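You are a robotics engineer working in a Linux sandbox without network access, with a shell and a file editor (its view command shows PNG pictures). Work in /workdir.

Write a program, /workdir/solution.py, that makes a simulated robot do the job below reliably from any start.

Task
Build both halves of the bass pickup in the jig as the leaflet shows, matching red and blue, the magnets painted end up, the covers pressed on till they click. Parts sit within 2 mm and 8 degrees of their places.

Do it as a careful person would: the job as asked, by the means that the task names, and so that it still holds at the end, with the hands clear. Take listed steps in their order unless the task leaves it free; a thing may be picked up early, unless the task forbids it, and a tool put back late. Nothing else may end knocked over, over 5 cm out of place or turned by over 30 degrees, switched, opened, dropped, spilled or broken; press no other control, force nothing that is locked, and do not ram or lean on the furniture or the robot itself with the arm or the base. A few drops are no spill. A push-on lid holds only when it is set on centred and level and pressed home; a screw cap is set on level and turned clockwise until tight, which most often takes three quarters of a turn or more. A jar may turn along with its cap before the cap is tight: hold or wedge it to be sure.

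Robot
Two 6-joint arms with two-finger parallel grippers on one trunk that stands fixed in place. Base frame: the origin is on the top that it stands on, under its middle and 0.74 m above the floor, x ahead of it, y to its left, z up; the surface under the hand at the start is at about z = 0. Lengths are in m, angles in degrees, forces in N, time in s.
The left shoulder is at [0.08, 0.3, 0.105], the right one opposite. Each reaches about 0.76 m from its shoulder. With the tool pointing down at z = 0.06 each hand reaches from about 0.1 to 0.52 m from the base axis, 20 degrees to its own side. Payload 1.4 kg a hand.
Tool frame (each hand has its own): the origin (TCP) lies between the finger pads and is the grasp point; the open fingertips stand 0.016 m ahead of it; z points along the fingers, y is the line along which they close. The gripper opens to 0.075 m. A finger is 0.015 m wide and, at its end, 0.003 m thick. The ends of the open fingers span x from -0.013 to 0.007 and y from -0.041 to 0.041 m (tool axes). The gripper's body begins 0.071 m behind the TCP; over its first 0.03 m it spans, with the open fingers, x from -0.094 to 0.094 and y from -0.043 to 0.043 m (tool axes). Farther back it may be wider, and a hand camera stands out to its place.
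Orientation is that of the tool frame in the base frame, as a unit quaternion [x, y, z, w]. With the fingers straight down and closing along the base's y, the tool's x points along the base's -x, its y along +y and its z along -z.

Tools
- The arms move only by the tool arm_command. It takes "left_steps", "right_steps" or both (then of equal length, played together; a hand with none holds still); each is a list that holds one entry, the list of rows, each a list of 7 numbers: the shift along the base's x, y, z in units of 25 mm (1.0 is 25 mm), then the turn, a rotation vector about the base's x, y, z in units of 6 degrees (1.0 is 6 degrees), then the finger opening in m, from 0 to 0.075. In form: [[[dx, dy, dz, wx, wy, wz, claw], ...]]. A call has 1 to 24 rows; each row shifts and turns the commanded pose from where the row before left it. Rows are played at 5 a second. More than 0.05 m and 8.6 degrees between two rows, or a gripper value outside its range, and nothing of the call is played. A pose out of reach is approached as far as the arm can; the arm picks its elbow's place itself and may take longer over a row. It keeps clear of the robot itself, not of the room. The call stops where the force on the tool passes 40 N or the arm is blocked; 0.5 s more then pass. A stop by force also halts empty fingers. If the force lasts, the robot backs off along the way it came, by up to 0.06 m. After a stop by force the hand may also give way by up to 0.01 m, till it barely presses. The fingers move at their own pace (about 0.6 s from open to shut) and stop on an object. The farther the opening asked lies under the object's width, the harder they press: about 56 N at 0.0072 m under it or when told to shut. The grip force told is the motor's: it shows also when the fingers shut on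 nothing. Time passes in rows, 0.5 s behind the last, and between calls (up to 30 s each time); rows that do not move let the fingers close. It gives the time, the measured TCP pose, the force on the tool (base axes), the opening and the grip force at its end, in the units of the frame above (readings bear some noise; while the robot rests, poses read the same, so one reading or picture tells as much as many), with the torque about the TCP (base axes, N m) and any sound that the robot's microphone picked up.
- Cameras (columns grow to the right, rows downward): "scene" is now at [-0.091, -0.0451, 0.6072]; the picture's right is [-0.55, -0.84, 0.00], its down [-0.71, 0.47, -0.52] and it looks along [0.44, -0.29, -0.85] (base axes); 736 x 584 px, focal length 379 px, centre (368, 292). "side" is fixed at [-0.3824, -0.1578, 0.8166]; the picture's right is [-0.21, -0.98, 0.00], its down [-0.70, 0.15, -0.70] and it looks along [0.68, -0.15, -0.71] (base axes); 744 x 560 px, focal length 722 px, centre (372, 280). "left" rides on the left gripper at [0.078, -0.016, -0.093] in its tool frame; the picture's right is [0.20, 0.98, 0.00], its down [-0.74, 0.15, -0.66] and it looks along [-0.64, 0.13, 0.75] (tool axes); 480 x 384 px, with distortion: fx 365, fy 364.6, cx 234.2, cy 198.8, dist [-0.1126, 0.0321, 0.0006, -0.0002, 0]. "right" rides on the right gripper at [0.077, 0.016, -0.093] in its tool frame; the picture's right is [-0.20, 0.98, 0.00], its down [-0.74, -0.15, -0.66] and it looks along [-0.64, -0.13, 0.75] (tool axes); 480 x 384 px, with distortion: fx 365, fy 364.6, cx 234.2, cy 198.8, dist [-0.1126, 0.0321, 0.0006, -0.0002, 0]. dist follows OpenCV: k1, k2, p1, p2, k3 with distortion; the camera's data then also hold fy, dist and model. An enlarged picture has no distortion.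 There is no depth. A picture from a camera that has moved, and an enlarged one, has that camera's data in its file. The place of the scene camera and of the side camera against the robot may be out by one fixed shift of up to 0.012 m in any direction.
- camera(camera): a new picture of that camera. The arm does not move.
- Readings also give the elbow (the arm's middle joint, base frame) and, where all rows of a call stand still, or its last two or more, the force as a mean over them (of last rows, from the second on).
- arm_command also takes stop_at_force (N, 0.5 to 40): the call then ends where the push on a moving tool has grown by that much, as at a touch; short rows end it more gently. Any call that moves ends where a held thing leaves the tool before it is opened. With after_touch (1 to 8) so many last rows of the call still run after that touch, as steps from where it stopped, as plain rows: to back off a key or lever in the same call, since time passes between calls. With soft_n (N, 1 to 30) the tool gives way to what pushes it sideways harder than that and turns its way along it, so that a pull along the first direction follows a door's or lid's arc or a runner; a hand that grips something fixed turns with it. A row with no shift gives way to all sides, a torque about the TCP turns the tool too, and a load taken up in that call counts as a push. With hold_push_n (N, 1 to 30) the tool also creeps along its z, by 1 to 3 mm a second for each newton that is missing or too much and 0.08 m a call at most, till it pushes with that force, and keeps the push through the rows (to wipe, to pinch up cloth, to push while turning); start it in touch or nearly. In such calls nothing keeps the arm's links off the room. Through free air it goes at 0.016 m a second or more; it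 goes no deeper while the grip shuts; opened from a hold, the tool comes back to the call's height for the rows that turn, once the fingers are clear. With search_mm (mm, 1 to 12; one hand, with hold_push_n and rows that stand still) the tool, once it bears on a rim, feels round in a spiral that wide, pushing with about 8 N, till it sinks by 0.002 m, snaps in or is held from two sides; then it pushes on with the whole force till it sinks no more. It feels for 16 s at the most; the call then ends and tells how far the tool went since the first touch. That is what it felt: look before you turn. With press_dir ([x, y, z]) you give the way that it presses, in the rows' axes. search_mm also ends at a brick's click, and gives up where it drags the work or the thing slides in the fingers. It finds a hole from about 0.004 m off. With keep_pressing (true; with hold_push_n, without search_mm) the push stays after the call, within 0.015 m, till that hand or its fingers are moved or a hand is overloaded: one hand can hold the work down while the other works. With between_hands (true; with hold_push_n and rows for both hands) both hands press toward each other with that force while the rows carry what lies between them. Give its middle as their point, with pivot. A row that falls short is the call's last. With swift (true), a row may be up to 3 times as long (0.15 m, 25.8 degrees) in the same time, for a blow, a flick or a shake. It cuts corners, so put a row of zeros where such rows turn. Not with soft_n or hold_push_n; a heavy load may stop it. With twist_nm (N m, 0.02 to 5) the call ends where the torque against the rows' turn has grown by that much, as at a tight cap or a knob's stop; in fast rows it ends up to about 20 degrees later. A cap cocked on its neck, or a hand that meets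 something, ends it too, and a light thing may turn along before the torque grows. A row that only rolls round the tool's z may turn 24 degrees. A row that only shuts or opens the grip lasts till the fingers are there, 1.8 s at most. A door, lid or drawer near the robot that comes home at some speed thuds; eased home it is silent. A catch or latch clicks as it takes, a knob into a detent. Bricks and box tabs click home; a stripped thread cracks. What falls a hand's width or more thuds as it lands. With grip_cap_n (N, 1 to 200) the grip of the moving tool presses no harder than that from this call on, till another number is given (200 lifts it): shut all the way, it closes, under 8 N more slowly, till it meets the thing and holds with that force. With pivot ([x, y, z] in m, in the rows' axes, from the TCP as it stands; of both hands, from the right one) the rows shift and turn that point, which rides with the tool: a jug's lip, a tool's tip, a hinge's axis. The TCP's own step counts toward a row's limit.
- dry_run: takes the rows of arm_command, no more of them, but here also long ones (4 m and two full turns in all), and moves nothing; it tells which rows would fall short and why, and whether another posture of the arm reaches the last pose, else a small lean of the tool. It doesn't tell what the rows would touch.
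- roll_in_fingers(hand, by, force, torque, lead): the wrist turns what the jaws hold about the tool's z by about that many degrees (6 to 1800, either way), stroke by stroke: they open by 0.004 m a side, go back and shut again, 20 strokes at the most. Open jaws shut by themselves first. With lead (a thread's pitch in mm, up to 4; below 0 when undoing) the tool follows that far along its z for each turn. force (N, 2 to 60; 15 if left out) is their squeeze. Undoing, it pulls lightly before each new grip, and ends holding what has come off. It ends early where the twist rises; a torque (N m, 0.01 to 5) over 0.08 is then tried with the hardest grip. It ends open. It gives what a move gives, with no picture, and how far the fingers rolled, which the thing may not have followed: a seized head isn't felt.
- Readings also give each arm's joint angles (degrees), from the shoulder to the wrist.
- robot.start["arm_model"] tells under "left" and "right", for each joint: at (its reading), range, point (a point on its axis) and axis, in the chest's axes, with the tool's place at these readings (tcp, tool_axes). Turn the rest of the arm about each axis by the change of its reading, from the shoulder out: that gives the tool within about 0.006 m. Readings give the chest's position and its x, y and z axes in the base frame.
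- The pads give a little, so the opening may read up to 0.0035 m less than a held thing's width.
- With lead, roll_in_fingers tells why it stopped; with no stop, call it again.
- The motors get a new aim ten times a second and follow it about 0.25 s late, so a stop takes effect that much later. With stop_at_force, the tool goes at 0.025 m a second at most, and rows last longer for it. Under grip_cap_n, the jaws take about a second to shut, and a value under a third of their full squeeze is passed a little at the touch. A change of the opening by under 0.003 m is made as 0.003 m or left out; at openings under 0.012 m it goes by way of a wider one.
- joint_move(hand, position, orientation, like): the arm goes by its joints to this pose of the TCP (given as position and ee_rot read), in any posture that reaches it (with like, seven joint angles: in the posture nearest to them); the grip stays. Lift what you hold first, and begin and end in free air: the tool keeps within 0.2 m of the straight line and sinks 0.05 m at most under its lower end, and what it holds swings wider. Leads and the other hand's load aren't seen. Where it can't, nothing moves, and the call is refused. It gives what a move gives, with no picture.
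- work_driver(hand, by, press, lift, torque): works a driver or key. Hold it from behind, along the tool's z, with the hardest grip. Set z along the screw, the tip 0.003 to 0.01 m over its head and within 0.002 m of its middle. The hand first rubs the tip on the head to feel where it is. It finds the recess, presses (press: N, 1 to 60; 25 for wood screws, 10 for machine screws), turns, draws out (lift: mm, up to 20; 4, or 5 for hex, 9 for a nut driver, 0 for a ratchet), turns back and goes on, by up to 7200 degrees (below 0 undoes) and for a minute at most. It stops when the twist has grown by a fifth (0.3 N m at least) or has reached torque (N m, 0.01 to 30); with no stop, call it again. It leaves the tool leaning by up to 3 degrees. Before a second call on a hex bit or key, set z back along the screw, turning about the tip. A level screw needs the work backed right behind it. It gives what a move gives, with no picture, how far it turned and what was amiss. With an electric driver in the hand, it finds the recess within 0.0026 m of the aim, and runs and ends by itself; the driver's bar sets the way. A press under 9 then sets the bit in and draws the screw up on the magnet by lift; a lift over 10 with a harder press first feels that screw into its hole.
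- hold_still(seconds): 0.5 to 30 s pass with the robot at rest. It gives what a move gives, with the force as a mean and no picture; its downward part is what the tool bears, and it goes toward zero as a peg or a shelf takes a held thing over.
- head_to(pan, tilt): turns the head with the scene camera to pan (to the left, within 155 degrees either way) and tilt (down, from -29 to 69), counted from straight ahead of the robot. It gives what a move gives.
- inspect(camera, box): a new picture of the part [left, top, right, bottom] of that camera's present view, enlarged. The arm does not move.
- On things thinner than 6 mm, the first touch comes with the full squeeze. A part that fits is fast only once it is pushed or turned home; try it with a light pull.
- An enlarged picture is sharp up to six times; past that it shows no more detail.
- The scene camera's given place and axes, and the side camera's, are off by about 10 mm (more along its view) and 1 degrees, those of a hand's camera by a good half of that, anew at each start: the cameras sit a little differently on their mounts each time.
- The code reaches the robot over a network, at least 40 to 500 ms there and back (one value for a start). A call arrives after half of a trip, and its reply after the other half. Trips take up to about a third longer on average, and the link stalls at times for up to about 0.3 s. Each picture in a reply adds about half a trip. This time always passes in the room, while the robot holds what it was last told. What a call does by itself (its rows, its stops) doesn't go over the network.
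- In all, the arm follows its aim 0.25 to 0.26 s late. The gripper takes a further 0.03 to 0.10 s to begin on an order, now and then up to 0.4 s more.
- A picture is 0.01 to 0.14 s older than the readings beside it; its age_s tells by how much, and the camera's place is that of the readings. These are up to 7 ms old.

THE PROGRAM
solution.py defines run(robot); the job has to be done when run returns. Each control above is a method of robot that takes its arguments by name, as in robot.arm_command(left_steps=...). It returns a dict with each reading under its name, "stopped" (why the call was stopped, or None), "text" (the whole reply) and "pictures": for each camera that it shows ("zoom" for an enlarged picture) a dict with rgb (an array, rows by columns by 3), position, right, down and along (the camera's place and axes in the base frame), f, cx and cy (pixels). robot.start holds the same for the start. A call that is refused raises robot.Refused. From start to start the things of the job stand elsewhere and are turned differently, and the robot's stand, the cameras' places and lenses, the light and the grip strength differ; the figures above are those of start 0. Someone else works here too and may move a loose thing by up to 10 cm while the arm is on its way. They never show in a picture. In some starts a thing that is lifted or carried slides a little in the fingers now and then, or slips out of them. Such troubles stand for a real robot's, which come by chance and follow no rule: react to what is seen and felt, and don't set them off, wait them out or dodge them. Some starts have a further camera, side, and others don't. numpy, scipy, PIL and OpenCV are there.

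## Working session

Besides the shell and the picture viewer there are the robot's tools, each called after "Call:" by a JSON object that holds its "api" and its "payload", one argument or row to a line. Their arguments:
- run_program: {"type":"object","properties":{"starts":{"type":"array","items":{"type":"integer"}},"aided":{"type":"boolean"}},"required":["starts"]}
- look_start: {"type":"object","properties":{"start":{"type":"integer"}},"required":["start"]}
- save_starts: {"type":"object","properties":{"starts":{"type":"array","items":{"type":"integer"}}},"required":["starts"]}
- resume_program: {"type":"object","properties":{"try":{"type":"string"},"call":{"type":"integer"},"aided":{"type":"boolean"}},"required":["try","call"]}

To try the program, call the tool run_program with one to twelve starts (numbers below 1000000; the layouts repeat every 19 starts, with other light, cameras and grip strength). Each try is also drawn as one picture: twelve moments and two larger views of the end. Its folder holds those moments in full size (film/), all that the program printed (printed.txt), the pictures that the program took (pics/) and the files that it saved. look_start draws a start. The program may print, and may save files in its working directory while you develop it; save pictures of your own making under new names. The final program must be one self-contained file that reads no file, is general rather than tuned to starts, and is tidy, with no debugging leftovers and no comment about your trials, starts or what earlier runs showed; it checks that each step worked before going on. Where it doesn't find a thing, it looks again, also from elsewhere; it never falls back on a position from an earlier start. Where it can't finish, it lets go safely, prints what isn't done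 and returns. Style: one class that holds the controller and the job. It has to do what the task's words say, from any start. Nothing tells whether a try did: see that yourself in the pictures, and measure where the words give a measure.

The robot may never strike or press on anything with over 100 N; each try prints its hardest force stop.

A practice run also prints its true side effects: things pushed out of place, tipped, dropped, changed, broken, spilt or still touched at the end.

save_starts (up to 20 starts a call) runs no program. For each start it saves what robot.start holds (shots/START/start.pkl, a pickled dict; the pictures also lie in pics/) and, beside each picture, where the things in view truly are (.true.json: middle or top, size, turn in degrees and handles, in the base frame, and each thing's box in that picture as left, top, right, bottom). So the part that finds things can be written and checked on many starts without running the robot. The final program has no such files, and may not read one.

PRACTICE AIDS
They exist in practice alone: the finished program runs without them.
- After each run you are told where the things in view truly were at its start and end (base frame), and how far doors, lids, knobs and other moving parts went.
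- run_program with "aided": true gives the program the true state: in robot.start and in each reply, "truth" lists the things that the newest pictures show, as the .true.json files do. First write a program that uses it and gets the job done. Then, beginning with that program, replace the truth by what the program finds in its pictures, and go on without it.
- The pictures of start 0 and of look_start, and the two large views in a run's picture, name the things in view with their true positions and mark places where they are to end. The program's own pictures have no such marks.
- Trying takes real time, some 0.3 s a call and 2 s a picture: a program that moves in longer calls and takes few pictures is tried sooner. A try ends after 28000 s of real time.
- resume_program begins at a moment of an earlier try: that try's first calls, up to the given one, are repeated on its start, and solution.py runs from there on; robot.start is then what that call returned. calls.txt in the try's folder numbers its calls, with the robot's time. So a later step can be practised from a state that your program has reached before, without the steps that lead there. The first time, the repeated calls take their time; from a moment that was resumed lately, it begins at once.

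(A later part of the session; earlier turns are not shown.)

```bash
cd /workdir && cat src/c_models.py src/d_arm.py
```

```text
# ---------------------------------------------------------------- the things and the hand

SIZES = {"plate": (31, 15, 8), "coil": (28, 12, 14), "magnet": (4, 4, 19), "cover": (31, 15, 12),
         "holder": (70, 18, 12), "jig": (100, 45, 18)}      # half length, half width, height
JIG_TOP = SIZES["jig"][2]
NESTS = {"red": (-48, 6.1), "blue": (48, 6.1)}              # beside the label of that colour
HOLES = (-17.25, -5.75, 5.75, 17.25)
PAINT = {"red": REDDER, "blue": BLUER}
PAINT_FOOT = 10.5                                           # a magnet is bare below this height
BRACKET_HEIGHT = 3.8
PLATE_FLOOR = 3.0
LEAFLET = np.array([(-210, 0, 0), (210, 0, 0), (210, 135, 265), (-210, 135, 265), (-210, 193, 0), (210, 193, 0)])
FINGERTIP = 16.0
FINGER = np.array([(-65, -90, 10, 28), (-45, -58, 10, 19), (-8, -24, 8, 5.5),
                   (FINGERTIP, -5, 7, 3)])                  # sections: z, back, front, thickness


def jig_edges(eye, colour=None):
    a, b, wall, end = 31.4, 15.45, 5.6, 17
    c, d = a + wall, b + wall
    sides = (((end, -d), (c - 3, -d), 8), ((c, 3 - d), (c, d - 3), 16), ((c - 3, d), (end, d), 8),
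             ((end, d), (end, b), 2), ((end, b), (a, b), 6), ((a, b), (a, -b), 14),
             ((a, -b), (end, -b), 6), ((end, -b), (end, -d), 2))
    bracket = np.vstack([line_edge((*p, 0), (*q, 0), count, DARK) for p, q, count in sides])
    brackets = np.vstack([moved(bracket, pose(*nest, JIG_TOP + BRACKET_HEIGHT, rz=turn))
                          for nest in NESTS.values() for turn in (0, np.pi)])
    labels = [moved(rectangle_edge(31.95, 9, JIG_TOP, PAINT[name], spacing=3), pose(x, -31))
              for name, (x, _) in NESTS.items()]
    rim = rectangle_edge(99.2, 44.5, JIG_TOP, BLUER, spacing=6)
    return np.vstack([silhouette(brackets, JIG_TOP, eye), *labels, rim[facing(rim, eye) < -0.1]])


def plate_edges(eye, colour=None):
    rim, lip = rectangle_edge(30.8, 14.85, 7.9, ANY, 2), rectangle_edge(28.6, 12.55, 8, ANY, 1, reach=1.3)
    return np.vstack([rim, moved(rim, pose(z=-7.8))[facing(rim, eye) > 0.15], lip,
                      moved(lip, pose(z=PLATE_FLOOR - 8))[facing(lip, eye) < -0.3]])


def coil_edges(eye, colour):
    flange = rectangle_edge(28, 12, 11.8, -DARK if colour == "red" else BLUER, 5, reach=1.2)
    return np.vstack([silhouette(rectangle_edge(28, 12, 14, PAINT[colour], 5), 0, eye),
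                      flange[facing(flange, eye) > 0.3], *(circle_edge(x, 4.25, 14, DARK) for x in HOLES)])


def cover_edges(eye, colour=None):
    brow = rectangle_edge(31, 15, 11.7, ANY, 2, reach=1.6)
    return np.vstack([silhouette(rectangle_edge(31, 15, 11.7, ANY, 2), 0, eye), brow[facing(brow, eye) > 0.25],
                      *(circle_edge(x, 4.74, 12, DARK) for x in HOLES)])


def magnet_edges(eye, colour):
    paint, toward = PAINT[colour], pose(rz=np.arctan2(eye[1], eye[0]))
    flanks = [line_edge(*[(0, 4 * side, z) for z in heights[::side]], 6, shade, reach) for side in (1, -1)
              for heights, shade, reach in (((PAINT_FOOT, 18.4), ANY, np.inf), ((2, PAINT_FOOT), ANY, 0.5))]
    ends = silhouette(circle_edge(0, 4, 18.4, paint, 32), PAINT_FOOT, eye)
    rings = np.vstack([circle_edge(0, 3.4, 19, ANY, reach=0.35), circle_edge(0, 4, 18.4, ANY, reach=0.35),
                       circle_edge(0, 4, 1.6, ANY, reach=0.5)])
    return np.vstack([moved(np.vstack(flanks), toward), ends, rings[facing(rings, eye) > 0]])


def holder_edges(eye, colour=None):
    return np.vstack([silhouette(rectangle_edge(70, 18, 12, ANY, 2, spacing=5), 0, eye),
                      *(circle_edge(x, 5, 12, DARK, 12) for x in (-51, -17, 17, 51))])


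def leaflet_edges(eye, colour=None):
    return np.vstack([line_edge(LEAFLET[i], LEAFLET[(i + 1) % 4], 30, -DARK) for i in range(4)])


EDGES = {"jig": jig_edges, "plate": plate_edges, "coil": coil_edges, "cover": cover_edges, "magnet": magnet_edges,
         "holder": holder_edges}


def make_thing(kind, colour, frame):
    return SimpleNamespace(kind=kind, colour=colour, pose=frame, trust=2.0)


def edges_of(thing):
    return lambda eye: EDGES[thing.kind](eye, thing.colour)


def corners_of(thing):
    half_length, half_width, height = SIZES[thing.kind]
    return apply(thing.pose, box(half_length, half_width, 0, height))


def body_of(thing, frame=np.eye(4)):
    return planes(apply(frame, corners_of(thing)))


def bracket_bodies(jig=np.eye(4)):
    return [planes(apply(jig @ pose(x + side, y, JIG_TOP), box(10, 21, 0, BRACKET_HEIGHT)))
            for x, y in NESTS.values() for side in (-27, 27)]


def assembly_edges(parts):
    """The edge model of the jig with these parts (poses in its frame) on it."""
    bodies, brackets = [body_of(part) for part in parts], bracket_bodies()

    def model(eye):
        groups = [(jig_edges(eye), bodies)]
        groups += [(moved(edges_of(part)(apply(inv(part.pose), eye)), part.pose), brackets + bodies[:i] + bodies[i + 1:])
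                   for i, part in enumerate(parts)]
        return np.vstack([edges[~hidden(edges[:, :3], others, eye)] for edges, others in groups])
    return model


def finger_edges(eye, gap):
    """The fingers' outline in the tool frame."""
    outer = (((9.74, 18.29, -45), (7.89, 5.02, -8), 20), ((7.89, 4.79, 0), (7, 2.99, 14), 12),
             ((7, 2.52, 14.54), (7, 0.52, 14.54), 2))
    inner = (((7, 0.52, 16), (-4, 0.52, 16), 8), ((-9.29, 0.52, 13), (-39.22, 0.52, -30), 20))
    edges = []
    for side in (1, -1):
        for *ends, count in outer + inner * bool(side * eye[1] < gap / 2 - 3):
            ends = [(x, side * (gap / 2 + y), z) for x, y, z in ends]
            edges.append(line_edge(*ends[::side], count, DARK))
    return np.vstack(edges)


def finger_bodies(gap):
    """The corners of each finger's tip and root in the tool frame."""
    return [np.array([(x, side * (gap / 2 + y), z) for z, back, front, thick in pair
                      for x in (back, front) for y in (0, thick)])
            for side in (1, -1) for pair in (FINGER[1:3], FINGER[2:])]


def hand_balls(gap, camera):
    """Balls (centre, radius) that fill the hand, in the tool frame."""
    balls = [(x, y, -72, 24) for x in (-75, -44, -12) for y in (-28, 28)]
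    balls += [(*camera + (4, 0, -8), 22), (40, 0, -105, 22), (-44, 0, -120, 36), (-44, 0, -166, 40)]
    for z in (14.5, 11, 7, 2, -3, -9, -16, -25, -35, -47, -62):
        back, front, thick = (np.interp(z, FINGER[:, 0], column) for column in FINGER.T[1:])
        balls += [(x, side * (gap + thick) / 2, z, thick / 2)
                  for x in np.linspace(back + thick / 2, front - thick / 2, 5) for side in (1, -1)]
    return np.array(balls, float)


def part_balls(kind):
    """Points round a part's underside, as balls without a radius."""
    half_length, half_width, _ = SIZES[kind]
    return np.array([(x, y, 0, 0) for x in np.linspace(-half_length, half_length, 7) for y in (-half_width, half_width)])


# ---------------------------------------------------------------- the arm's mechanics

JOINTS = [0, 1, 3, 4, 5, 6]                                         # the readings list one fixed joint too
FINE_JOINTS = [1, 3, 4, 5]
DEAD_BAND = np.array([0.62, 1.4, 1.2, 1.0, 1.05, 1.0]) * DEG        # how far a joint trails its command
GEAR_GIVE = np.array([0.0, 0.05, 0.03, 0.18, 0.2, 0.08])            # link against motor, per lead of the command
STIFFNESS = np.array([80, 80, 80, 10, 10, 10]) * 1000.0             # N mm a radian
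BASE_PLAY = 0.2 * DEG
LEVER = np.array([1, 1, 1, 200, 200, 200])                          # weighs turns against shifts
DOWN = pose(ry=np.pi)                                               # fingers down, the hand camera toward -x
PARKED = np.radians([0, -45, 75, 80, 90, 0])


def make_arm(start, name):
    """An arm's model and state. Its angles are the true ones: the motors' less their play, plus offset."""
    model, chest = start["arm_model"][name], np.round(start["chest position"], 3)
    axes = np.array(model["axis"])[JOINTS]
    angles = np.radians(model["at"])[JOINTS]
    tool = pose(*(model["tcp"] + chest) * 1000, *Rotation.from_matrix(np.transpose(model["tool_axes"])).as_rotvec())
    lens = make_view(start["pictures"][name])
    return SimpleNamespace(
        name=name, axes=axes / norm(axes, axis=1, keepdims=True), tool=tool, zero=angles,
        points=(np.array(model["point"])[JOINTS] + chest) * 1000, limits=np.radians(model["range"])[JOINTS],
        lens=lens, mount=inv(tool) @ lens.pose,
        motors=angles, angles=angles, command=angles, offset=np.zeros(6), sightings=[],
        lag={1: DEAD_BAND.copy(), -1: -DEAD_BAND}, opening=75.0, gap=75.0, load=None, hold=None)


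def links(arm, angles):
    """How each link has moved from the model's posture."""
    frames, frame = [], np.eye(4)
    for axis, point, angle in zip(arm.axes, arm.points, angles - arm.zero):
        turn = pose(0, 0, 0, *axis * angle)
        turn[:3, 3] = point - turn[:3, :3] @ point
        frame = frame @ turn
        frames.append(frame)
    return np.array(frames)


def tool_pose(arm, angles):
    return links(arm, angles)[-1] @ arm.tool


def jacobian(arm, frames, point):
    """The shift of a point on the hand, and the hand's turn, for each joint."""
    axes = np.einsum("nij,nj->ni", frames[:, :3, :3], arm.axes)
    pivots = np.einsum("nij,nj->ni", frames[:, :3, :3], arm.points) + frames[:, :3, 3]
    return np.vstack([np.cross(axes, point - pivots).T, axes.T])


def solve(arm, goal, angles, margin=4 * DEG):
    """The joint angles near the given ones that put the tool at the goal, or None."""
    low, high = arm.limits[:, 0] + margin, arm.limits[:, 1] - margin
    low[2] = 22 * DEG + margin      # the elbow stays bent
    for _ in range(25):
        frames = links(arm, angles)
        tool = frames[-1] @ arm.tool
        miss = np.r_[goal[:3, 3] - tool[:3, 3], coordinates(goal @ inv(tool))[3:]] * LEVER
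        if norm(miss) < 0.01:
            return angles
        slope = jacobian(arm, frames, tool[:3, 3]) * LEVER[:, None]
        step = np.linalg.solve(slope.T @ slope + np.eye(6), slope.T @ miss)
        angles, before = np.clip(angles + step * min(1, 0.6 / np.abs(step).max()), low, high), angles
        if np.abs(angles - before).max() < 0.02 * np.abs(step).max():
            break
    return None


def motor_angles(arm, reply):
    """The joint readings, sharpened with the finer reading of the tool's pose."""
    angles = np.radians(reply[arm.name + "_joint angles"])[JOINTS]
    frames = links(arm, angles)
    tool = frames[-1] @ arm.tool
    read = pose(*np.array(reply[arm.name + "_position"]) * 1000,
                *Rotation.from_quat(reply[arm.name + "_ee_rot"]).as_rotvec())
    miss = np.r_[read[:3, 3] - tool[:3, 3], coordinates(read @ inv(tool))[3:]]
    weight = np.repeat([1 / 0.1, 1 / 8e-4], 3)
    slope = np.vstack([jacobian(arm, frames, tool[:3, 3]) * weight[:, None], np.eye(6) / 6e-4])
    return angles + np.linalg.lstsq(slope, np.r_[miss * weight, np.zeros(6)], rcond=None)[0]


def gear_play(lead):
    """How far the links trail the motors while the commands lead these by so much."""
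    play = GEAR_GIVE * np.clip(lead, -2 * DEAD_BAND, 2 * DEAD_BAND)
    play[0] = BASE_PLAY * np.tanh(lead[0] / (0.15 * DEG))
    return play


def posture_for(arm, goal):
    """The elbow-up joint angles that put the tool at the goal, or None."""
    outward = goal[:2, 3] - arm.points[0, :2]
    if norm(outward) > 700:
        return None
    bearing = np.arctan2(outward[1], outward[0])
    roll = wrap(heading(goal @ DOWN) - bearing)
    return solve(arm, goal, np.r_[bearing / arm.axes[0, 2], np.radians([25, 95, 60, 90]), roll / arm.axes[5, 2]])


def straight_path(arm, angles, goal):
    """Postures that take the tool to the goal on a straight line, or None."""
    origin = tool_pose(arm, angles)
    way, path = coordinates(inv(origin) @ goal), [angles]
    for share in np.linspace(0, 1, int(norm(way * LEVER) / 12) + 2)[1:]:
        path.append(solve(arm, origin @ pose(*way * share), path[-1], margin=2 * DEG))
        if path[-1] is None:
            return None
    return path[1:]


def level_path(arm, angles, goal):
    """Postures that turn all joints evenly to the goal's while the tool's height changes evenly."""
    first, last = tool_pose(arm, angles)[2, 3], tool_pose(arm, goal)[2, 3]
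    path = []
    for share in np.linspace(0, 1, int(np.abs(goal - angles).max() / (3 * DEG)) + 2)[1:]:
        between = angles + share * (goal - angles)
        tool = tool_pose(arm, between)
        level = solve(arm, raised(tool, first + share * (last - first) - tool[2, 3]), between, margin=2 * DEG)
        path.append((between, level))
    even, levelled = zip(*path)
    return list(even if max(first, last) > 180 or any(level is None for level in levelled) else levelled)


def arm_balls(arm, angles):
    """Balls along the upper arm, the forearm and the wrist."""
    shoulder, elbow, wrist, knuckle = (apply(frame, point) for frame, point
                                       in zip(links(arm, angles)[1:5], arm.points[1:5]))
    centres = np.vstack([np.linspace(shoulder, elbow, 5)[3:], np.linspace(elbow, wrist, 6)[1:], knuckle])
    return np.c_[centres, np.full(len(centres), 38)]


def carried(balls, frame):
    return np.c_[apply(frame, balls[:, :3]), balls[:, 3]]


def balls_at(arm, angles, gap):
    """Balls that fill the arm and its hand in that posture."""
    return np.vstack([arm_balls(arm, angles), carried(hand_balls(gap, arm.mount[:3, 3]), tool_pose(arm, angles))])


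def clearance(balls, obstacles):
    """The least gap between these balls and these convex bodies."""
    return min((outside(body, balls[:, :3]) - balls[:, 3]).min() for body in obstacles)


def column(foot, head, radius):
    """The planes of a round column between two points."""
    ring = [(radius * np.cos(angle), radius * np.sin(angle), 0) for angle in np.arange(12) * np.pi / 6]
    return planes(np.vstack([np.add(ring, foot), np.add(ring, head)]))


def grown(body, margin):
    return body - [0, 0, 0, margin]
```

```bash
cd /workdir && cat src/e_spot.py src/f_grasp.py
```

```text
# ---------------------------------------------------------------- spotting things by their colour

CELL = 2.0
MAP_HEIGHT = 12.0
SORTS = (("holder", None, "brown"), ("cover", None, "cream"), ("coil", "red", "red"), ("coil", "blue", "blue"),
         ("plate", None, "brass"), ("magnet", "red", "red"), ("magnet", "blue", "blue"))


def colour_map(view):
    """The view as a map from above, its cells sorted by how their colour differs from the table's wood."""
    eye = view.pose[:3, 3]
    border = on_plane(view, np.mgrid[0:1:5j, 0:1:5j].reshape(2, -1).T * view.size, MAP_HEIGHT)[:, :2]
    low = np.max([border.min(axis=0), eye[:2] - 2 * eye[2], (-500, -1100)], axis=0)
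    high = np.min([border.max(axis=0), eye[:2] + 2 * eye[2], (900, 1100)], axis=0)
    x, y = np.meshgrid(*(np.arange(a, b, CELL) for a, b in zip(low, high)))
    points = np.dstack([x, y, np.full_like(x, MAP_HEIGHT)])
    pixels = project(view, apply(inv(view.pose), points))
    seen = in_picture(view, pixels, 0)
    red, green, blue = np.moveaxis(np.log(sample(view.rgb, pixels) + 6), 2, 0)
    greener, bluer = green - red, blue - green
    woody = seen & (greener > -0.55) & (greener < -0.15) & (bluer > -0.9) & (bluer < -0.3) & (red > 4.2)
    usual = [np.median(channel[woody]) if woody.sum() > 0.05 * seen.sum() else value
             for channel, value in ((greener, -0.34), (bluer, -0.55), (green, 4.6))]
    greener, bluer, lighter = greener - usual[0], bluer - usual[1], green - usual[2]
    woody = 1.0 * (seen & (np.abs(greener) < 0.12) & (np.abs(bluer) < 0.2))
    greener, bluer, lighter = (channel - cv2.blur(channel * woody, (90, 90)) / (cv2.blur(woody, (90, 90)) + 0.02)
                               for channel in (greener, bluer, lighter))
    masks = {"red": (greener < -0.25) & (bluer > 0.1) & (red > 3.8),
             "blue": (bluer > 0.7) & (greener + bluer > 1.15) & (blue > 3.7),
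             "brass": (2 * greener - bluer > 0.16) & (greener > -0.2) & (np.hypot(greener, bluer) > 0.15),
             "cream": (greener > 0.17) & (bluer > 0.1) & (lighter > 0.25),
             "brown": (np.abs(greener) < 0.25) & (bluer > 0.06) & (bluer < 0.5) & (lighter < 0),
             "wood": (np.abs(greener) < 0.12) & (np.abs(bluer) < 0.2)}
    return SimpleNamespace(points=points, eye=eye, masks={name: np.float32(mask & seen) for name, mask in masks.items()})


def at_height(chart, point, height):
    """The point at that height on the same line of sight."""
    return chart.eye + (point - chart.eye) * (chart.eye[2] - height) / (chart.eye[2] - point[..., 2:])


def patches(chart, shade, half_length, half_width, height):
    """Pose on the table and clearness of each patch of this shade and size."""
    reach = int((np.hypot(half_length, half_width) + 14) / CELL)
    y, x = np.mgrid[-reach:reach + 1, -reach:reach + 1] * CELL
    turns, scores = np.arange(0, np.pi, np.pi / 18 if half_length > half_width else np.pi), []
    for turn in turns:
        beyond = np.maximum(np.abs(x * np.cos(turn) + y * np.sin(turn)) - half_length,
                            np.abs(y * np.cos(turn) - x * np.sin(turn)) - half_width)
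        inside, around = beyond < 0, (beyond > 2) & (beyond < 9)
        scores.append(cv2.filter2D(chart.masks[shade], -1, inside / inside.sum() - 1.5 * around / around.sum()))
    best = cv2.blur(np.max(scores, axis=0), (3, 3)) * (cv2.blur(chart.masks["wood"], (70, 70)) > 0.1)
    result = []
    while best.max() > 0.3 and len(result) < 40:
        row, column = np.unravel_index(best.argmax(), best.shape)
        turn = turns[np.argmax([score[row, column] for score in scores])]
        result.append((pose(*at_height(chart, chart.points[row, column], height)[:2], rz=turn), best.max()))
        cv2.circle(best, (int(column), int(row)), int((half_length + 6) / CELL), 0, -1)
    return result


def spot_jig(view, model):
    """The jig's pose, found from the red and the blue label, or None."""
    chart, fits = colour_map(view), []
    reds, blues = (patches(chart, colour, 32, 9, JIG_TOP) for colour in NESTS)
    for red, blue in ((red[:2, 3], blue[:2, 3]) for red, _ in reds for blue, _ in blues):
        if 80 < norm(blue - red) < 112:
            guess = pose(*(red + blue) / 2, rz=np.arctan2(*(blue - red)[::-1])) @ pose(y=31)
            fits.append(fit_around(view, model, guess, [20, 20, 12, 1.2, 1.2, 6], (6, 4, 2, 1, 1)))
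    best = max(fits, key=lambda fit: fit.count, default=None)
    return best.pose if best and best.share > 0.6 else None


def spot_leaflet(view):
    """The pose of the leaflet's foot, found among the straight borders of the table's wood, or None."""
    chart, fits = colour_map(view), []
    wood = cv2.medianBlur(np.uint8(255 * chart.masks["wood"]), 9)
    border = cv2.morphologyEx(wood, cv2.MORPH_GRADIENT, np.ones((3, 3)))
    lines = cv2.HoughLinesP(border, 1, DEG, 70, minLineLength=200 / CELL, maxLineGap=40 / CELL)
    for line in () if lines is None else lines.reshape(-1, 2, 2):
        ends = at_height(chart, chart.points[line[:, 1], line[:, 0]], 0)
        frame = pose(*ends.mean(axis=0), rz=np.arctan2(*(ends[1] - ends[0])[1::-1]))
        frame = frame @ pose(rz=np.pi * (apply(inv(frame), chart.eye)[1] > 0))
        slack = norm(ends[1] - ends[0]) / 2 - LEAFLET[1, 0]
        fits += [fit_edges(view, leaflet_edges, frame @ pose(shift), [50, 50, 5, 1, 1, 8], (30, 20, 10, 5, 3))
                 for shift in (-slack, 0, slack)]
    best = max(fits, key=lambda fit: fit.count, default=None)
    return best.pose if best and best.share > 0.45 else None


def fit_thing(view, thing, spread, doubt, blockers):
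    """Fits a thing that lies within the doubt of its pose. spread: across, up (mm), lean and turn (degrees).

    Rims have parallel edges that a fit can mix up, so it is begun anew beside, before and behind its result.
    """
    across, up, tip, turn = spread
    spread, model = [across, across, up, tip, tip, 0.05 if thing.kind == "magnet" else turn], edges_of(thing)
    reaches = [doubt] + [reach for reach in (3, 2, 1.2, 0.7, 0.4, 0.3) if reach < doubt]
    best = fit_around(view, model, thing.pose, spread, reaches, blockers)
    sight = best.pose[:3, 3] - view.pose[:3, 3]
    shifts = [(0, 0), (-1.5, 0), (1.5, 0), (-3, 0), (3, 0), (0, -1.8), (0, 1.8)]
    for _ in range(2 if best.share > 0.3 else 0):
        guesses = [pose(*sight * scale) @ best.pose @ pose(*shift) for shift in shifts for scale in (0, -0.025, 0.025)]
        rival = max((fit_edges(view, model, guess, spread, (1.0, 0.6, 0.3), blockers, thing.pose) for guess in guesses),
                    key=lambda fit: fit.count)
        if rival.count < 1.02 * best.count:
            break
        best = rival
    return best


def floor_under(point, things):
    """The height at which a magnet stands there: on the table, in a holder or in a plate."""
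    floors = {"holder": 6.0, "plate": PLATE_FLOOR}
    return max([0.0] + [floors[thing.kind] for thing in things if thing.kind in floors
                        and (np.abs(apply(inv(thing.pose), point)[:2]) < np.subtract(SIZES[thing.kind][:2], 4)).all()])


def spot_things(view, blockers, known=()):
    """The loose things in a view. Magnets may stand in these or in the known ones."""
    chart, things = colour_map(view), []
    for kind, colour, shade in SORTS:
        height = SIZES[kind][2]
        for guess, score in patches(chart, shade, *SIZES[kind]):
            top = apply(guess, [(0, 0, height)])
            taken = [body_of(other) for other in things if kind != "magnet" or other.colour == colour]
            if hidden(top, blockers, chart.eye)[0] or hidden(at_height(chart, top, 0), taken, chart.eye, 2)[0]:
                continue
            if kind == "magnet":
                floor = floor_under(at_height(chart, top[0], height + 5), [*things, *known])
                guess = pose(*at_height(chart, top[0], height + floor)[:2], floor)
            thing = make_thing(kind, colour, guess)
            fit = fit_thing(view, thing, (6, 2.5, 1.5, 10), 2 if kind == "magnet" else 4, blockers)
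            if fit.share > max(0.55, 1.15 - score) and fit.in_sight > 0.4:
                thing.pose, thing.trust = levelled(fit.pose, guess[2, 3]), fit.share + score
                things.append(thing)
    return things


# ---------------------------------------------------------------- ways to take a part

TIP_HEIGHTS = {"plate": 2.5, "coil": 7.0, "magnet": 11.0, "cover": 4.0}     # of the fingertips over the underside
ENTRY_DEPTHS = {"plate": BRACKET_HEIGHT, "coil": 5.0, "magnet": 14.0, "cover": 9.0}
SEATED = {"plate": 1.5, "coil": 1.8, "magnet": 9.0, "cover": 5.5}            # how high over its seat it may be let go
GRIP = 30.0
CARRY_HEIGHT = 52.0
RELAY_COST = 60.0


def grasps(thing):
    """The ways to take a thing: its pose in the tool frame, its width between the pads, the opening, and a cost.

    With a plain one the thing can go straight into the jig; the others serve to bring it nearer.
    """
    half_length, half_width, _ = SIZES[thing.kind]
    round_one = thing.kind == "magnet"
    for turn in range(0, 360, 15 if round_one else 90):
        lengthwise = not round_one and turn % 180 == 90
        width = 2 * (half_length if lengthwise else half_width)
        for shift in (0,) if round_one else (0, -7) if lengthwise else (0, -6, 6, -19, 19):
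            for tilt in (0, 10, -10, 18, -20, 27, -30, 35, 41, 46, 50):
                tips = TIP_HEIGHTS[thing.kind] + (0 if round_one else 6 * np.sin(abs(tilt) * DEG))
                tool = pose(rz=turn * DEG) @ pose(shift, 0, tips, ry=-tilt * DEG) @ pose(1, 0, FINGERTIP) @ DOWN
                for play in (22, 12):
                    yield SimpleNamespace(hold=inv(tool), width=width, opening=min(width + play, 75),
                                          plain=-10 <= tilt <= 18 and abs(shift) < 8 and not lengthwise,
                                          cost=0.6 * abs(tilt) + abs(shift) + 15 * lengthwise + (22 - play) / 2)


def seat_pose(seat, jig):
    """Where a part belongs, given the jig's pose."""
    return jig @ (seat.offset if seat.base is None else seat.base.pose @ seat.offset)


def turned_like(kind, frame, other):
    """Of the poses that are the same for this kind of part, the one that is turned most like the other."""
    turn = heading(inv(frame) @ other)
    return frame @ pose(rz=turn if kind == "magnet" else turn - wrap(turn, np.pi))
```

```bash
cd /workdir && cat src/m_motion.py src/n_look.py
```

```text
# ---------------------------------------------------------------- the controller and the job

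class Setback(Exception):
    """A step went wrong in a way that calls for a fresh look."""


class Failure(Exception):
    """A step can't be done."""


class PickupBuilder:
    """Finds the parts, and guides each one into its place by the hand's camera."""

    def __init__(self, robot):
        self.robot = robot
        self.arms = [make_arm(robot.start, name) for name in ("left", "right")]
        self.trunk = [column((0, 0, 0), (0, 0, 40), 60), column((0, 0, 40), (-10, 0, 95), 48),
                      column((-20, 0, 90), (-160, 0, 600), 26)]
        self.trunk += [column((*arm.points[0, :2], 0), (*arm.points[0, :2], 165), 56) for arm in self.arms]
        self.jig = self.leaflet = self.builder = None
        self.loose, self.built, self.tabletop, self.shunned = [], [], [], []
        self.corrections = {"scene": np.eye(4), "side": np.eye(4)}

    # ------------------------------------------------------------ moving

    def take_reading(self, reply):
        for arm in self.arms:
            arm.motors = motor_angles(arm, reply)
            arm.angles = arm.motors - gear_play(arm.command - arm.motors) + arm.offset
            arm.gap = reply[arm.name + "_finger_gap"] * 1000
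            arm.force = np.array(reply.get(arm.name + "_mean force", reply[arm.name + "_contact_force"]))

    def tool(self, arm):
        return tool_pose(arm, arm.angles)

    def rows(self, arm, commands, split=True):
        """The rows that lead through these joint commands, each with the command that it reaches."""
        result, before, waiting = [], arm.command, list(commands)
        while waiting:
            origin, goal = tool_pose(arm, before), tool_pose(arm, waiting[0])
            shift, turn = goal[:3, 3] - origin[:3, 3], coordinates(goal @ inv(origin))[3:]
            if split and (norm(shift) > 49 or norm(turn) > 8.4 * DEG):
                waiting.insert(0, (before + waiting[0]) / 2)
            else:
                before = waiting.pop(0)
                result.append((np.r_[shift / 25, turn / (6 * DEG), arm.opening / 1000].tolist(), before))
        return result

    def play(self, arm, commands, **options):
        """Plays joint commands and returns the robot's last reply."""
        rows = self.rows(arm, commands)
        for part in np.array_split(np.arange(len(rows)), -(-len(rows) // 24)):
            reply = self.robot.arm_command(**{arm.name + "_steps": [[rows[i][0] for i in part]]}, **options)
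            arm.command = rows[part[-1]][1]
            self.take_reading(reply)
            if reply["stopped"]:
                raise Setback(f"the {arm.name} arm stopped: {reply['stopped']}")
        return reply

    def move(self, arm, path, speed=0.8, free=True):
        """Follows a path of postures, leading each joint by as much as friction holds it back."""
        if path is None:
            raise Setback("the way is out of the arm's reach")
        path = np.array([arm.angles, *path])
        frames = [tool_pose(arm, angles) for angles in path]
        steps = [coordinates(inv(a) @ b) for a, b in zip(frames, frames[1:])]
        marks = np.cumsum([0] + [max(norm(step[:3]) / 45, norm(step[3:]) / (7.5 * DEG), 1e-6) for step in steps])
        stations, stride = [marks[-1]], 0.025
        while stations[0] > stride:
            stations.insert(0, stations[0] - stride)
            stride = min(2.2 * stride, speed, max(0.6 * stations[0], 0.15))
        held, way, commands = path[0].copy(), np.zeros(6), []
        for station in stations:
            angles = np.array([np.interp(station, marks, joint) for joint in path.T])
            moving = np.abs(angles - held) > 0.02 * DEG
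            way[moving], held[moving] = np.sign(angles - held)[moving], angles[moving]
            lag = np.where(way > 0, arm.lag[1], arm.lag[-1]) * np.abs(way)
            commands.append(np.where(way != 0, held - arm.offset + lag, arm.command))
        reply = self.play(arm, commands + [commands[-1], commands[-1] - lag / 2])
        trailed = commands[-1] + arm.offset - arm.angles
        if free:
            if (np.abs(trailed) > 2.6 * DEAD_BAND.clip(DEG)).any():
                raise Setback(f"the {arm.name} arm fell short of its goal")
            for sign, lags in arm.lag.items():
                stuck = sign * (arm.angles - path[0]) < 0.04 * DEG
                change = sign * np.clip(sign * trailed, 0.3 * DEAD_BAND, 1.8 * DEAD_BAND) - lags
                lags += np.where(stuck, 0.6 * change + sign * 0.04 * DEG, 0.35 * change) * (way == sign)
        return reply

    def straight(self, arm, goal, speed=0.45, free=True):
        return self.move(arm, straight_path(arm, arm.angles, goal), speed, free)

    def set_fingers(self, arm, opening, **options):
        arm.opening = float(opening)
        return self.play(arm, [arm.command] * 2, **options)

    def regain(self, arm):
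        """Makes the commanded pose known again by sending the arm to where it stands."""
        self.take_reading(self.robot.hold_still(seconds=0.5))
        here = tool_pose(arm, arm.motors)
        reply = self.robot.joint_move(hand=arm.name, position=(here[:3, 3] / 1000).tolist(),
                                      orientation=Rotation.from_matrix(here[:3, :3]).as_quat().tolist(),
                                      like=np.insert(arm.motors / DEG, 2, 0).tolist())
        arm.command = arm.motors
        self.take_reading(reply)

    def nudge(self, arm, frame, goal, tolerance, **options):
        """Takes a frame that rides on the hand toward the goal by the shoulder and the wrist, which step finest.

        A joint stays still if its share of the way is within its tolerance. Returns whether any moved.
        """
        scale = np.array([1, 1, 1, 30])
        slope = jacobian(arm, links(arm, arm.angles), frame[:3, 3])[np.ix_([0, 1, 2, 5], FINE_JOINTS)] * scale[:, None]
        miss = np.r_[goal[:3, 3] - frame[:3, 3], coordinates(goal @ inv(frame))[5]] * scale
        turns = np.linalg.solve(slope, miss)
        turns[np.abs(turns) * norm(slope, axis=0) < tolerance] = 0
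        if turns.any():
            self.move(arm, [arm.angles + np.eye(6)[:, FINE_JOINTS] @ turns], **options)
        return turns.any()

    def settle(self, arm, goal, tolerance=0.8):
        """Brings the tool to the goal on a straight line, and then closer than friction would leave it."""
        self.straight(arm, goal, 0.4)
        for _ in range(4):
            if not self.nudge(arm, self.tool(arm), goal, tolerance):
                break

    def rise(self, arm, height):
        """Lifts the tool straight up, by that much if the arm reaches."""
        paths = (straight_path(arm, arm.angles, raised(self.tool(arm), share * height)) for share in (1, 0.8, 0.6, 0.4))
        self.move(arm, next(filter(None, paths), [arm.angles - np.eye(6)[1] * height / 600]), 0.5)

    # ------------------------------------------------------------ looking

    def overview(self, camera):
        """A fixed camera's whole view, pieced together from enlarged pictures."""
        plain = self.robot.camera(camera=camera)["pictures"][camera]
        zoom, size = int(np.ceil(1100 / plain["f"])), np.array(plain["rgb"].shape[1::-1])
        whole = {key: plain[key] for key in ("position", "right", "down", "along")}
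        whole.update({key: zoom * plain[key] for key in ("f", "cx", "cy")}, rgb=cv2.resize(plain["rgb"], zoom * size))
        for tile in np.ndindex(zoom, zoom):
            left, top, right, bottom = np.r_[tile * size // zoom, np.add(tile, 1) * size // zoom].tolist()
            piece = self.robot.inspect(camera=camera, box=[left, top, right, bottom])["pictures"]["zoom"]
            gain, scale = plain["rgb"][top:bottom, left:right].mean() / piece["rgb"].mean(), whole["f"] / piece["f"]
            shift = [whole[key] - 0.5 - scale * (piece[key] - 0.5) for key in ("cx", "cy")]
            cv2.warpAffine(cv2.convertScaleAbs(piece["rgb"], alpha=gain), np.c_[scale * np.eye(2), shift],
                           zoom * size, whole["rgb"], borderMode=cv2.BORDER_TRANSPARENT)
        return make_view(whole)

    def look(self, arm, point=None, span=None):
        """The hand camera's view; given a point, enlarged to that span round it."""
        camera, lens = self.tool(arm) @ arm.mount, arm.lens
        if point is None:
            picture = self.robot.camera(camera=arm.name)["pictures"][arm.name]
        else:
            seen = apply(inv(camera), point)
            half = lens.size / 2 * min(1, span * lens.focal[0] / max(seen[2], 1) / lens.size[0])
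            middle = np.clip(project(lens, seen), half, lens.size - half)
            area = np.r_[middle - half, middle + half].round().astype(int).tolist()
            picture = self.robot.inspect(camera=arm.name, box=area)["pictures"]["zoom"]
        view = make_view(picture)
        view.pose = camera
        return view

    def look_at(self, arm, thing, margin):
        return self.look(arm, corners_of(thing).mean(axis=0), 2 * max(SIZES[thing.kind][0], 9) + 2 * margin)

    def fingers(self, arm):
        squeeze = 2.0 if arm.opening == 0 else 0.0
        return [planes(apply(self.tool(arm), corners)) for corners in finger_bodies(arm.gap + squeeze)]

    def fixed_views(self):
        """Views from the head and the side, each set right by where it shows the jig."""
        pan, tilt = self.robot.start["head pan, tilt"]
        for arm in self.arms:
            self.park(arm)
        for camera, turn in (("scene", 0), ("side", 0), ("scene", -50), ("scene", 50)):
            if camera not in self.robot.start["pictures"]:
                continue
            self.robot.head_to(pan=float(pan + turn), tilt=68.0 if turn else float(tilt))
            view = self.overview(camera)
            seen = spot_jig(view, assembly_edges(self.built))
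            if seen is not None:
                self.jig = levelled(seen, 0) if self.jig is None else self.jig
                self.corrections[camera] = inv(view.pose) @ self.jig @ inv(seen) @ view.pose
            view.pose = view.pose @ self.corrections[camera]
            if self.jig is not None:
                self.leaflet = spot_leaflet(view) if self.leaflet is None else self.leaflet
                yield view, self.trunk

    def hand_views(self):
        """Views from both hands as they sweep over the table round the jig."""
        for arm in self.arms:
            for radius, way in ((170, 1), (340, -1)):
                for bearing in np.radians(np.arange(-140, 141, 28)) * way:
                    tool = pose(*arm.points[0, :2], 130, rz=bearing) @ pose(radius, ry=-radius / 4000) @ DOWN
                    if norm(tool[:2, 3] - self.jig[:2, 3]) < 480:
                        self.engage(arm)
                        arm.opening = 75.0
                        if self.travel(arm, tool):
                            yield self.look(arm), self.fingers(arm) + self.trunk

    def note(self, view, blockers):
        """Adds the loose things in a view to those that are known."""
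        printed = [planes(apply(self.jig, box(*SIZES["jig"][:2], 0, JIG_TOP + 5)))]
        printed += [grown(body_of(part, self.jig), 2) for part in self.built]
        printed += [] if self.leaflet is None else [grown(planes(apply(self.leaflet, LEAFLET)), 16)]
        for thing in spot_things(view, blockers + printed, self.loose):
            if not any(other.kind == thing.kind and norm(other.pose[:2, 3] - thing.pose[:2, 3]) < 18
                       for other in self.loose):
                self.loose.append(thing)
                self.tabletop.append(thing.pose[:2, 3])

    def search(self, wanted):
        """Forgets where the loose things lay and looks round until it finds a wanted one."""
        self.loose = []
        for views in (self.fixed_views, self.hand_views):
            for view, blockers in views():
                self.note(view, blockers)
                if any(map(wanted, self.loose)):
                    return
            if self.jig is None:
                raise Failure("the jig is nowhere to be seen")
        raise Failure("the part is nowhere to be seen")

    def find_mount(self, arm):
        """Measures where the camera sits on the hand from how it sees the fingers."""
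        view = self.look(arm)
        fit = fit_around(view, lambda eye: finger_edges(eye, arm.gap), self.tool(arm),
                         [5, 5, 5, 0.4, 0.4, 0.4], (5, 3, 2, 1, 1))
        if fit.share > 0.5:
            arm.mount = inv(fit.pose) @ view.pose

    def sight_jig(self, arm):
        """Finds the joint offsets with which all of the arm's views show the jig level and in one place."""
        view = self.look(arm)
        fit = fit_around(view, assembly_edges(self.built), self.jig, [20, 20, 10, 4, 4, 6], (10, 6, 4, 3, 2, 1, 1),
                         self.fingers(arm))
        if fit.share < 0.7:
            return
        arm.sightings.append((arm.angles - arm.offset, arm.mount @ inv(view.pose) @ fit.pose))
        spread = np.r_[np.radians([0.5, 0.7, 0.7, 1.5, 1.5, 2]), np.multiply([3, 3, 0.6 * DEG], 1 + 9 * (arm is self.builder))]

        def jig_for(values):
            return self.jig @ pose(values[6], values[7], rz=values[8])

        def misses(values):
            seen = [coordinates(inv(jig_for(values)) @ tool_pose(arm, angles + values[:6]) @ jig) * LEVER / 0.75
                    for angles, jig in arm.sightings]
            return np.concatenate([values / spread, *seen])

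        values = least_squares(misses, np.r_[arm.offset, 0, 0, 0], x_scale="jac").x
        arm.angles, arm.offset = arm.angles + values[:6] - arm.offset, values[:6]
        if arm is self.builder:
            shift, self.jig = jig_for(values) @ inv(self.jig), jig_for(values)
            self.leaflet = None if self.leaflet is None else shift @ self.leaflet
            for thing in self.loose:
                thing.pose = shift @ thing.pose

    def calibrate(self, arm):
        """Shows the jig to the hand's camera from two sides."""
        outward = self.jig[:2, 3] - arm.points[0, :2]
        short = max(0, norm(outward) - 350)
        for turn in (-40, 40, -20, 20, 0):
            tool = (pose(*self.jig[:2, 3], 115, rz=np.arctan2(outward[1], outward[0]))
                    @ pose(-short, ry=-short / 1200) @ pose(rz=turn * DEG / (1 + short / 60)) @ DOWN)
            arm.opening = 75.0
            if len(arm.sightings) < 2 and self.travel(arm, tool):
                if not arm.sightings:
                    self.find_mount(arm)
                self.sight_jig(arm)

    def relocate(self, arm, thing, doubt):
        """Measures a loose thing that lies within the doubt of where it is noted."""
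        view = self.look_at(arm, thing, 10 + 2 * doubt)
        blockers = self.fingers(arm)
        fit = fit_thing(view, thing, (2 * doubt, 2, 1, 5), doubt, blockers)
        if fit.share < 0.55:
            raise Setback(f"the {thing.kind} is not where it was")
        thing.pose = levelled(fit.pose)

    def measure_hold(self, arm, view=None, doubt=1.5):
        """Measures how the load sits in the fingers."""
        load = arm.load
        load.pose = self.tool(arm) @ arm.hold
        view = self.look_at(arm, load, 4 + doubt) if view is None or load.kind == "magnet" else view
        fit = fit_thing(view, load, (doubt, doubt, doubt, 1), doubt, self.fingers(arm))
        if fit.share < 0.35:
            raise Setback(f"the {load.kind} is not in the fingers as it was")
        load.pose, arm.hold = fit.pose, inv(self.tool(arm)) @ fit.pose

    def measure_jig(self, arm, view, jig, newcomer, thorough=False):
        """The jig's pose in a close view, part of which the newcomer may hide."""
        fit = (fit_around if thorough else fit_edges)(view, assembly_edges(self.built), jig, [4, 4, 2, 0.6, 0.6, 1],
                                                      (3, 2, 1, 0.5), self.fingers(arm) + [body_of(newcomer)])
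        if fit.share < 0.55:
            if thorough:
                raise Setback("the jig is not to be made out")
            return self.measure_jig(arm, view, jig, newcomer, True)
        return fit.pose

    def measure_seated(self, view, jig, part, blockers):
        """Fits a part that sits in the jig, and notes its pose if it is clear. Returns how clear it is."""
        blockers = blockers + bracket_bodies(jig) + [body_of(other, jig) for other in self.built if other is not part]
        spread = [0.7, 0.7, 0.1, 0.2, 0.2, 0.05 if part.kind == "magnet" else 1]
        fit = fit_edges(view, edges_of(part), jig @ part.pose, spread, (1.2, 0.7, 0.4), blockers)
        if fit.share > 0.75 and fit.count > 25:
            part.pose = levelled(inv(jig) @ fit.pose, part.pose[2, 3])
        return fit.share
```

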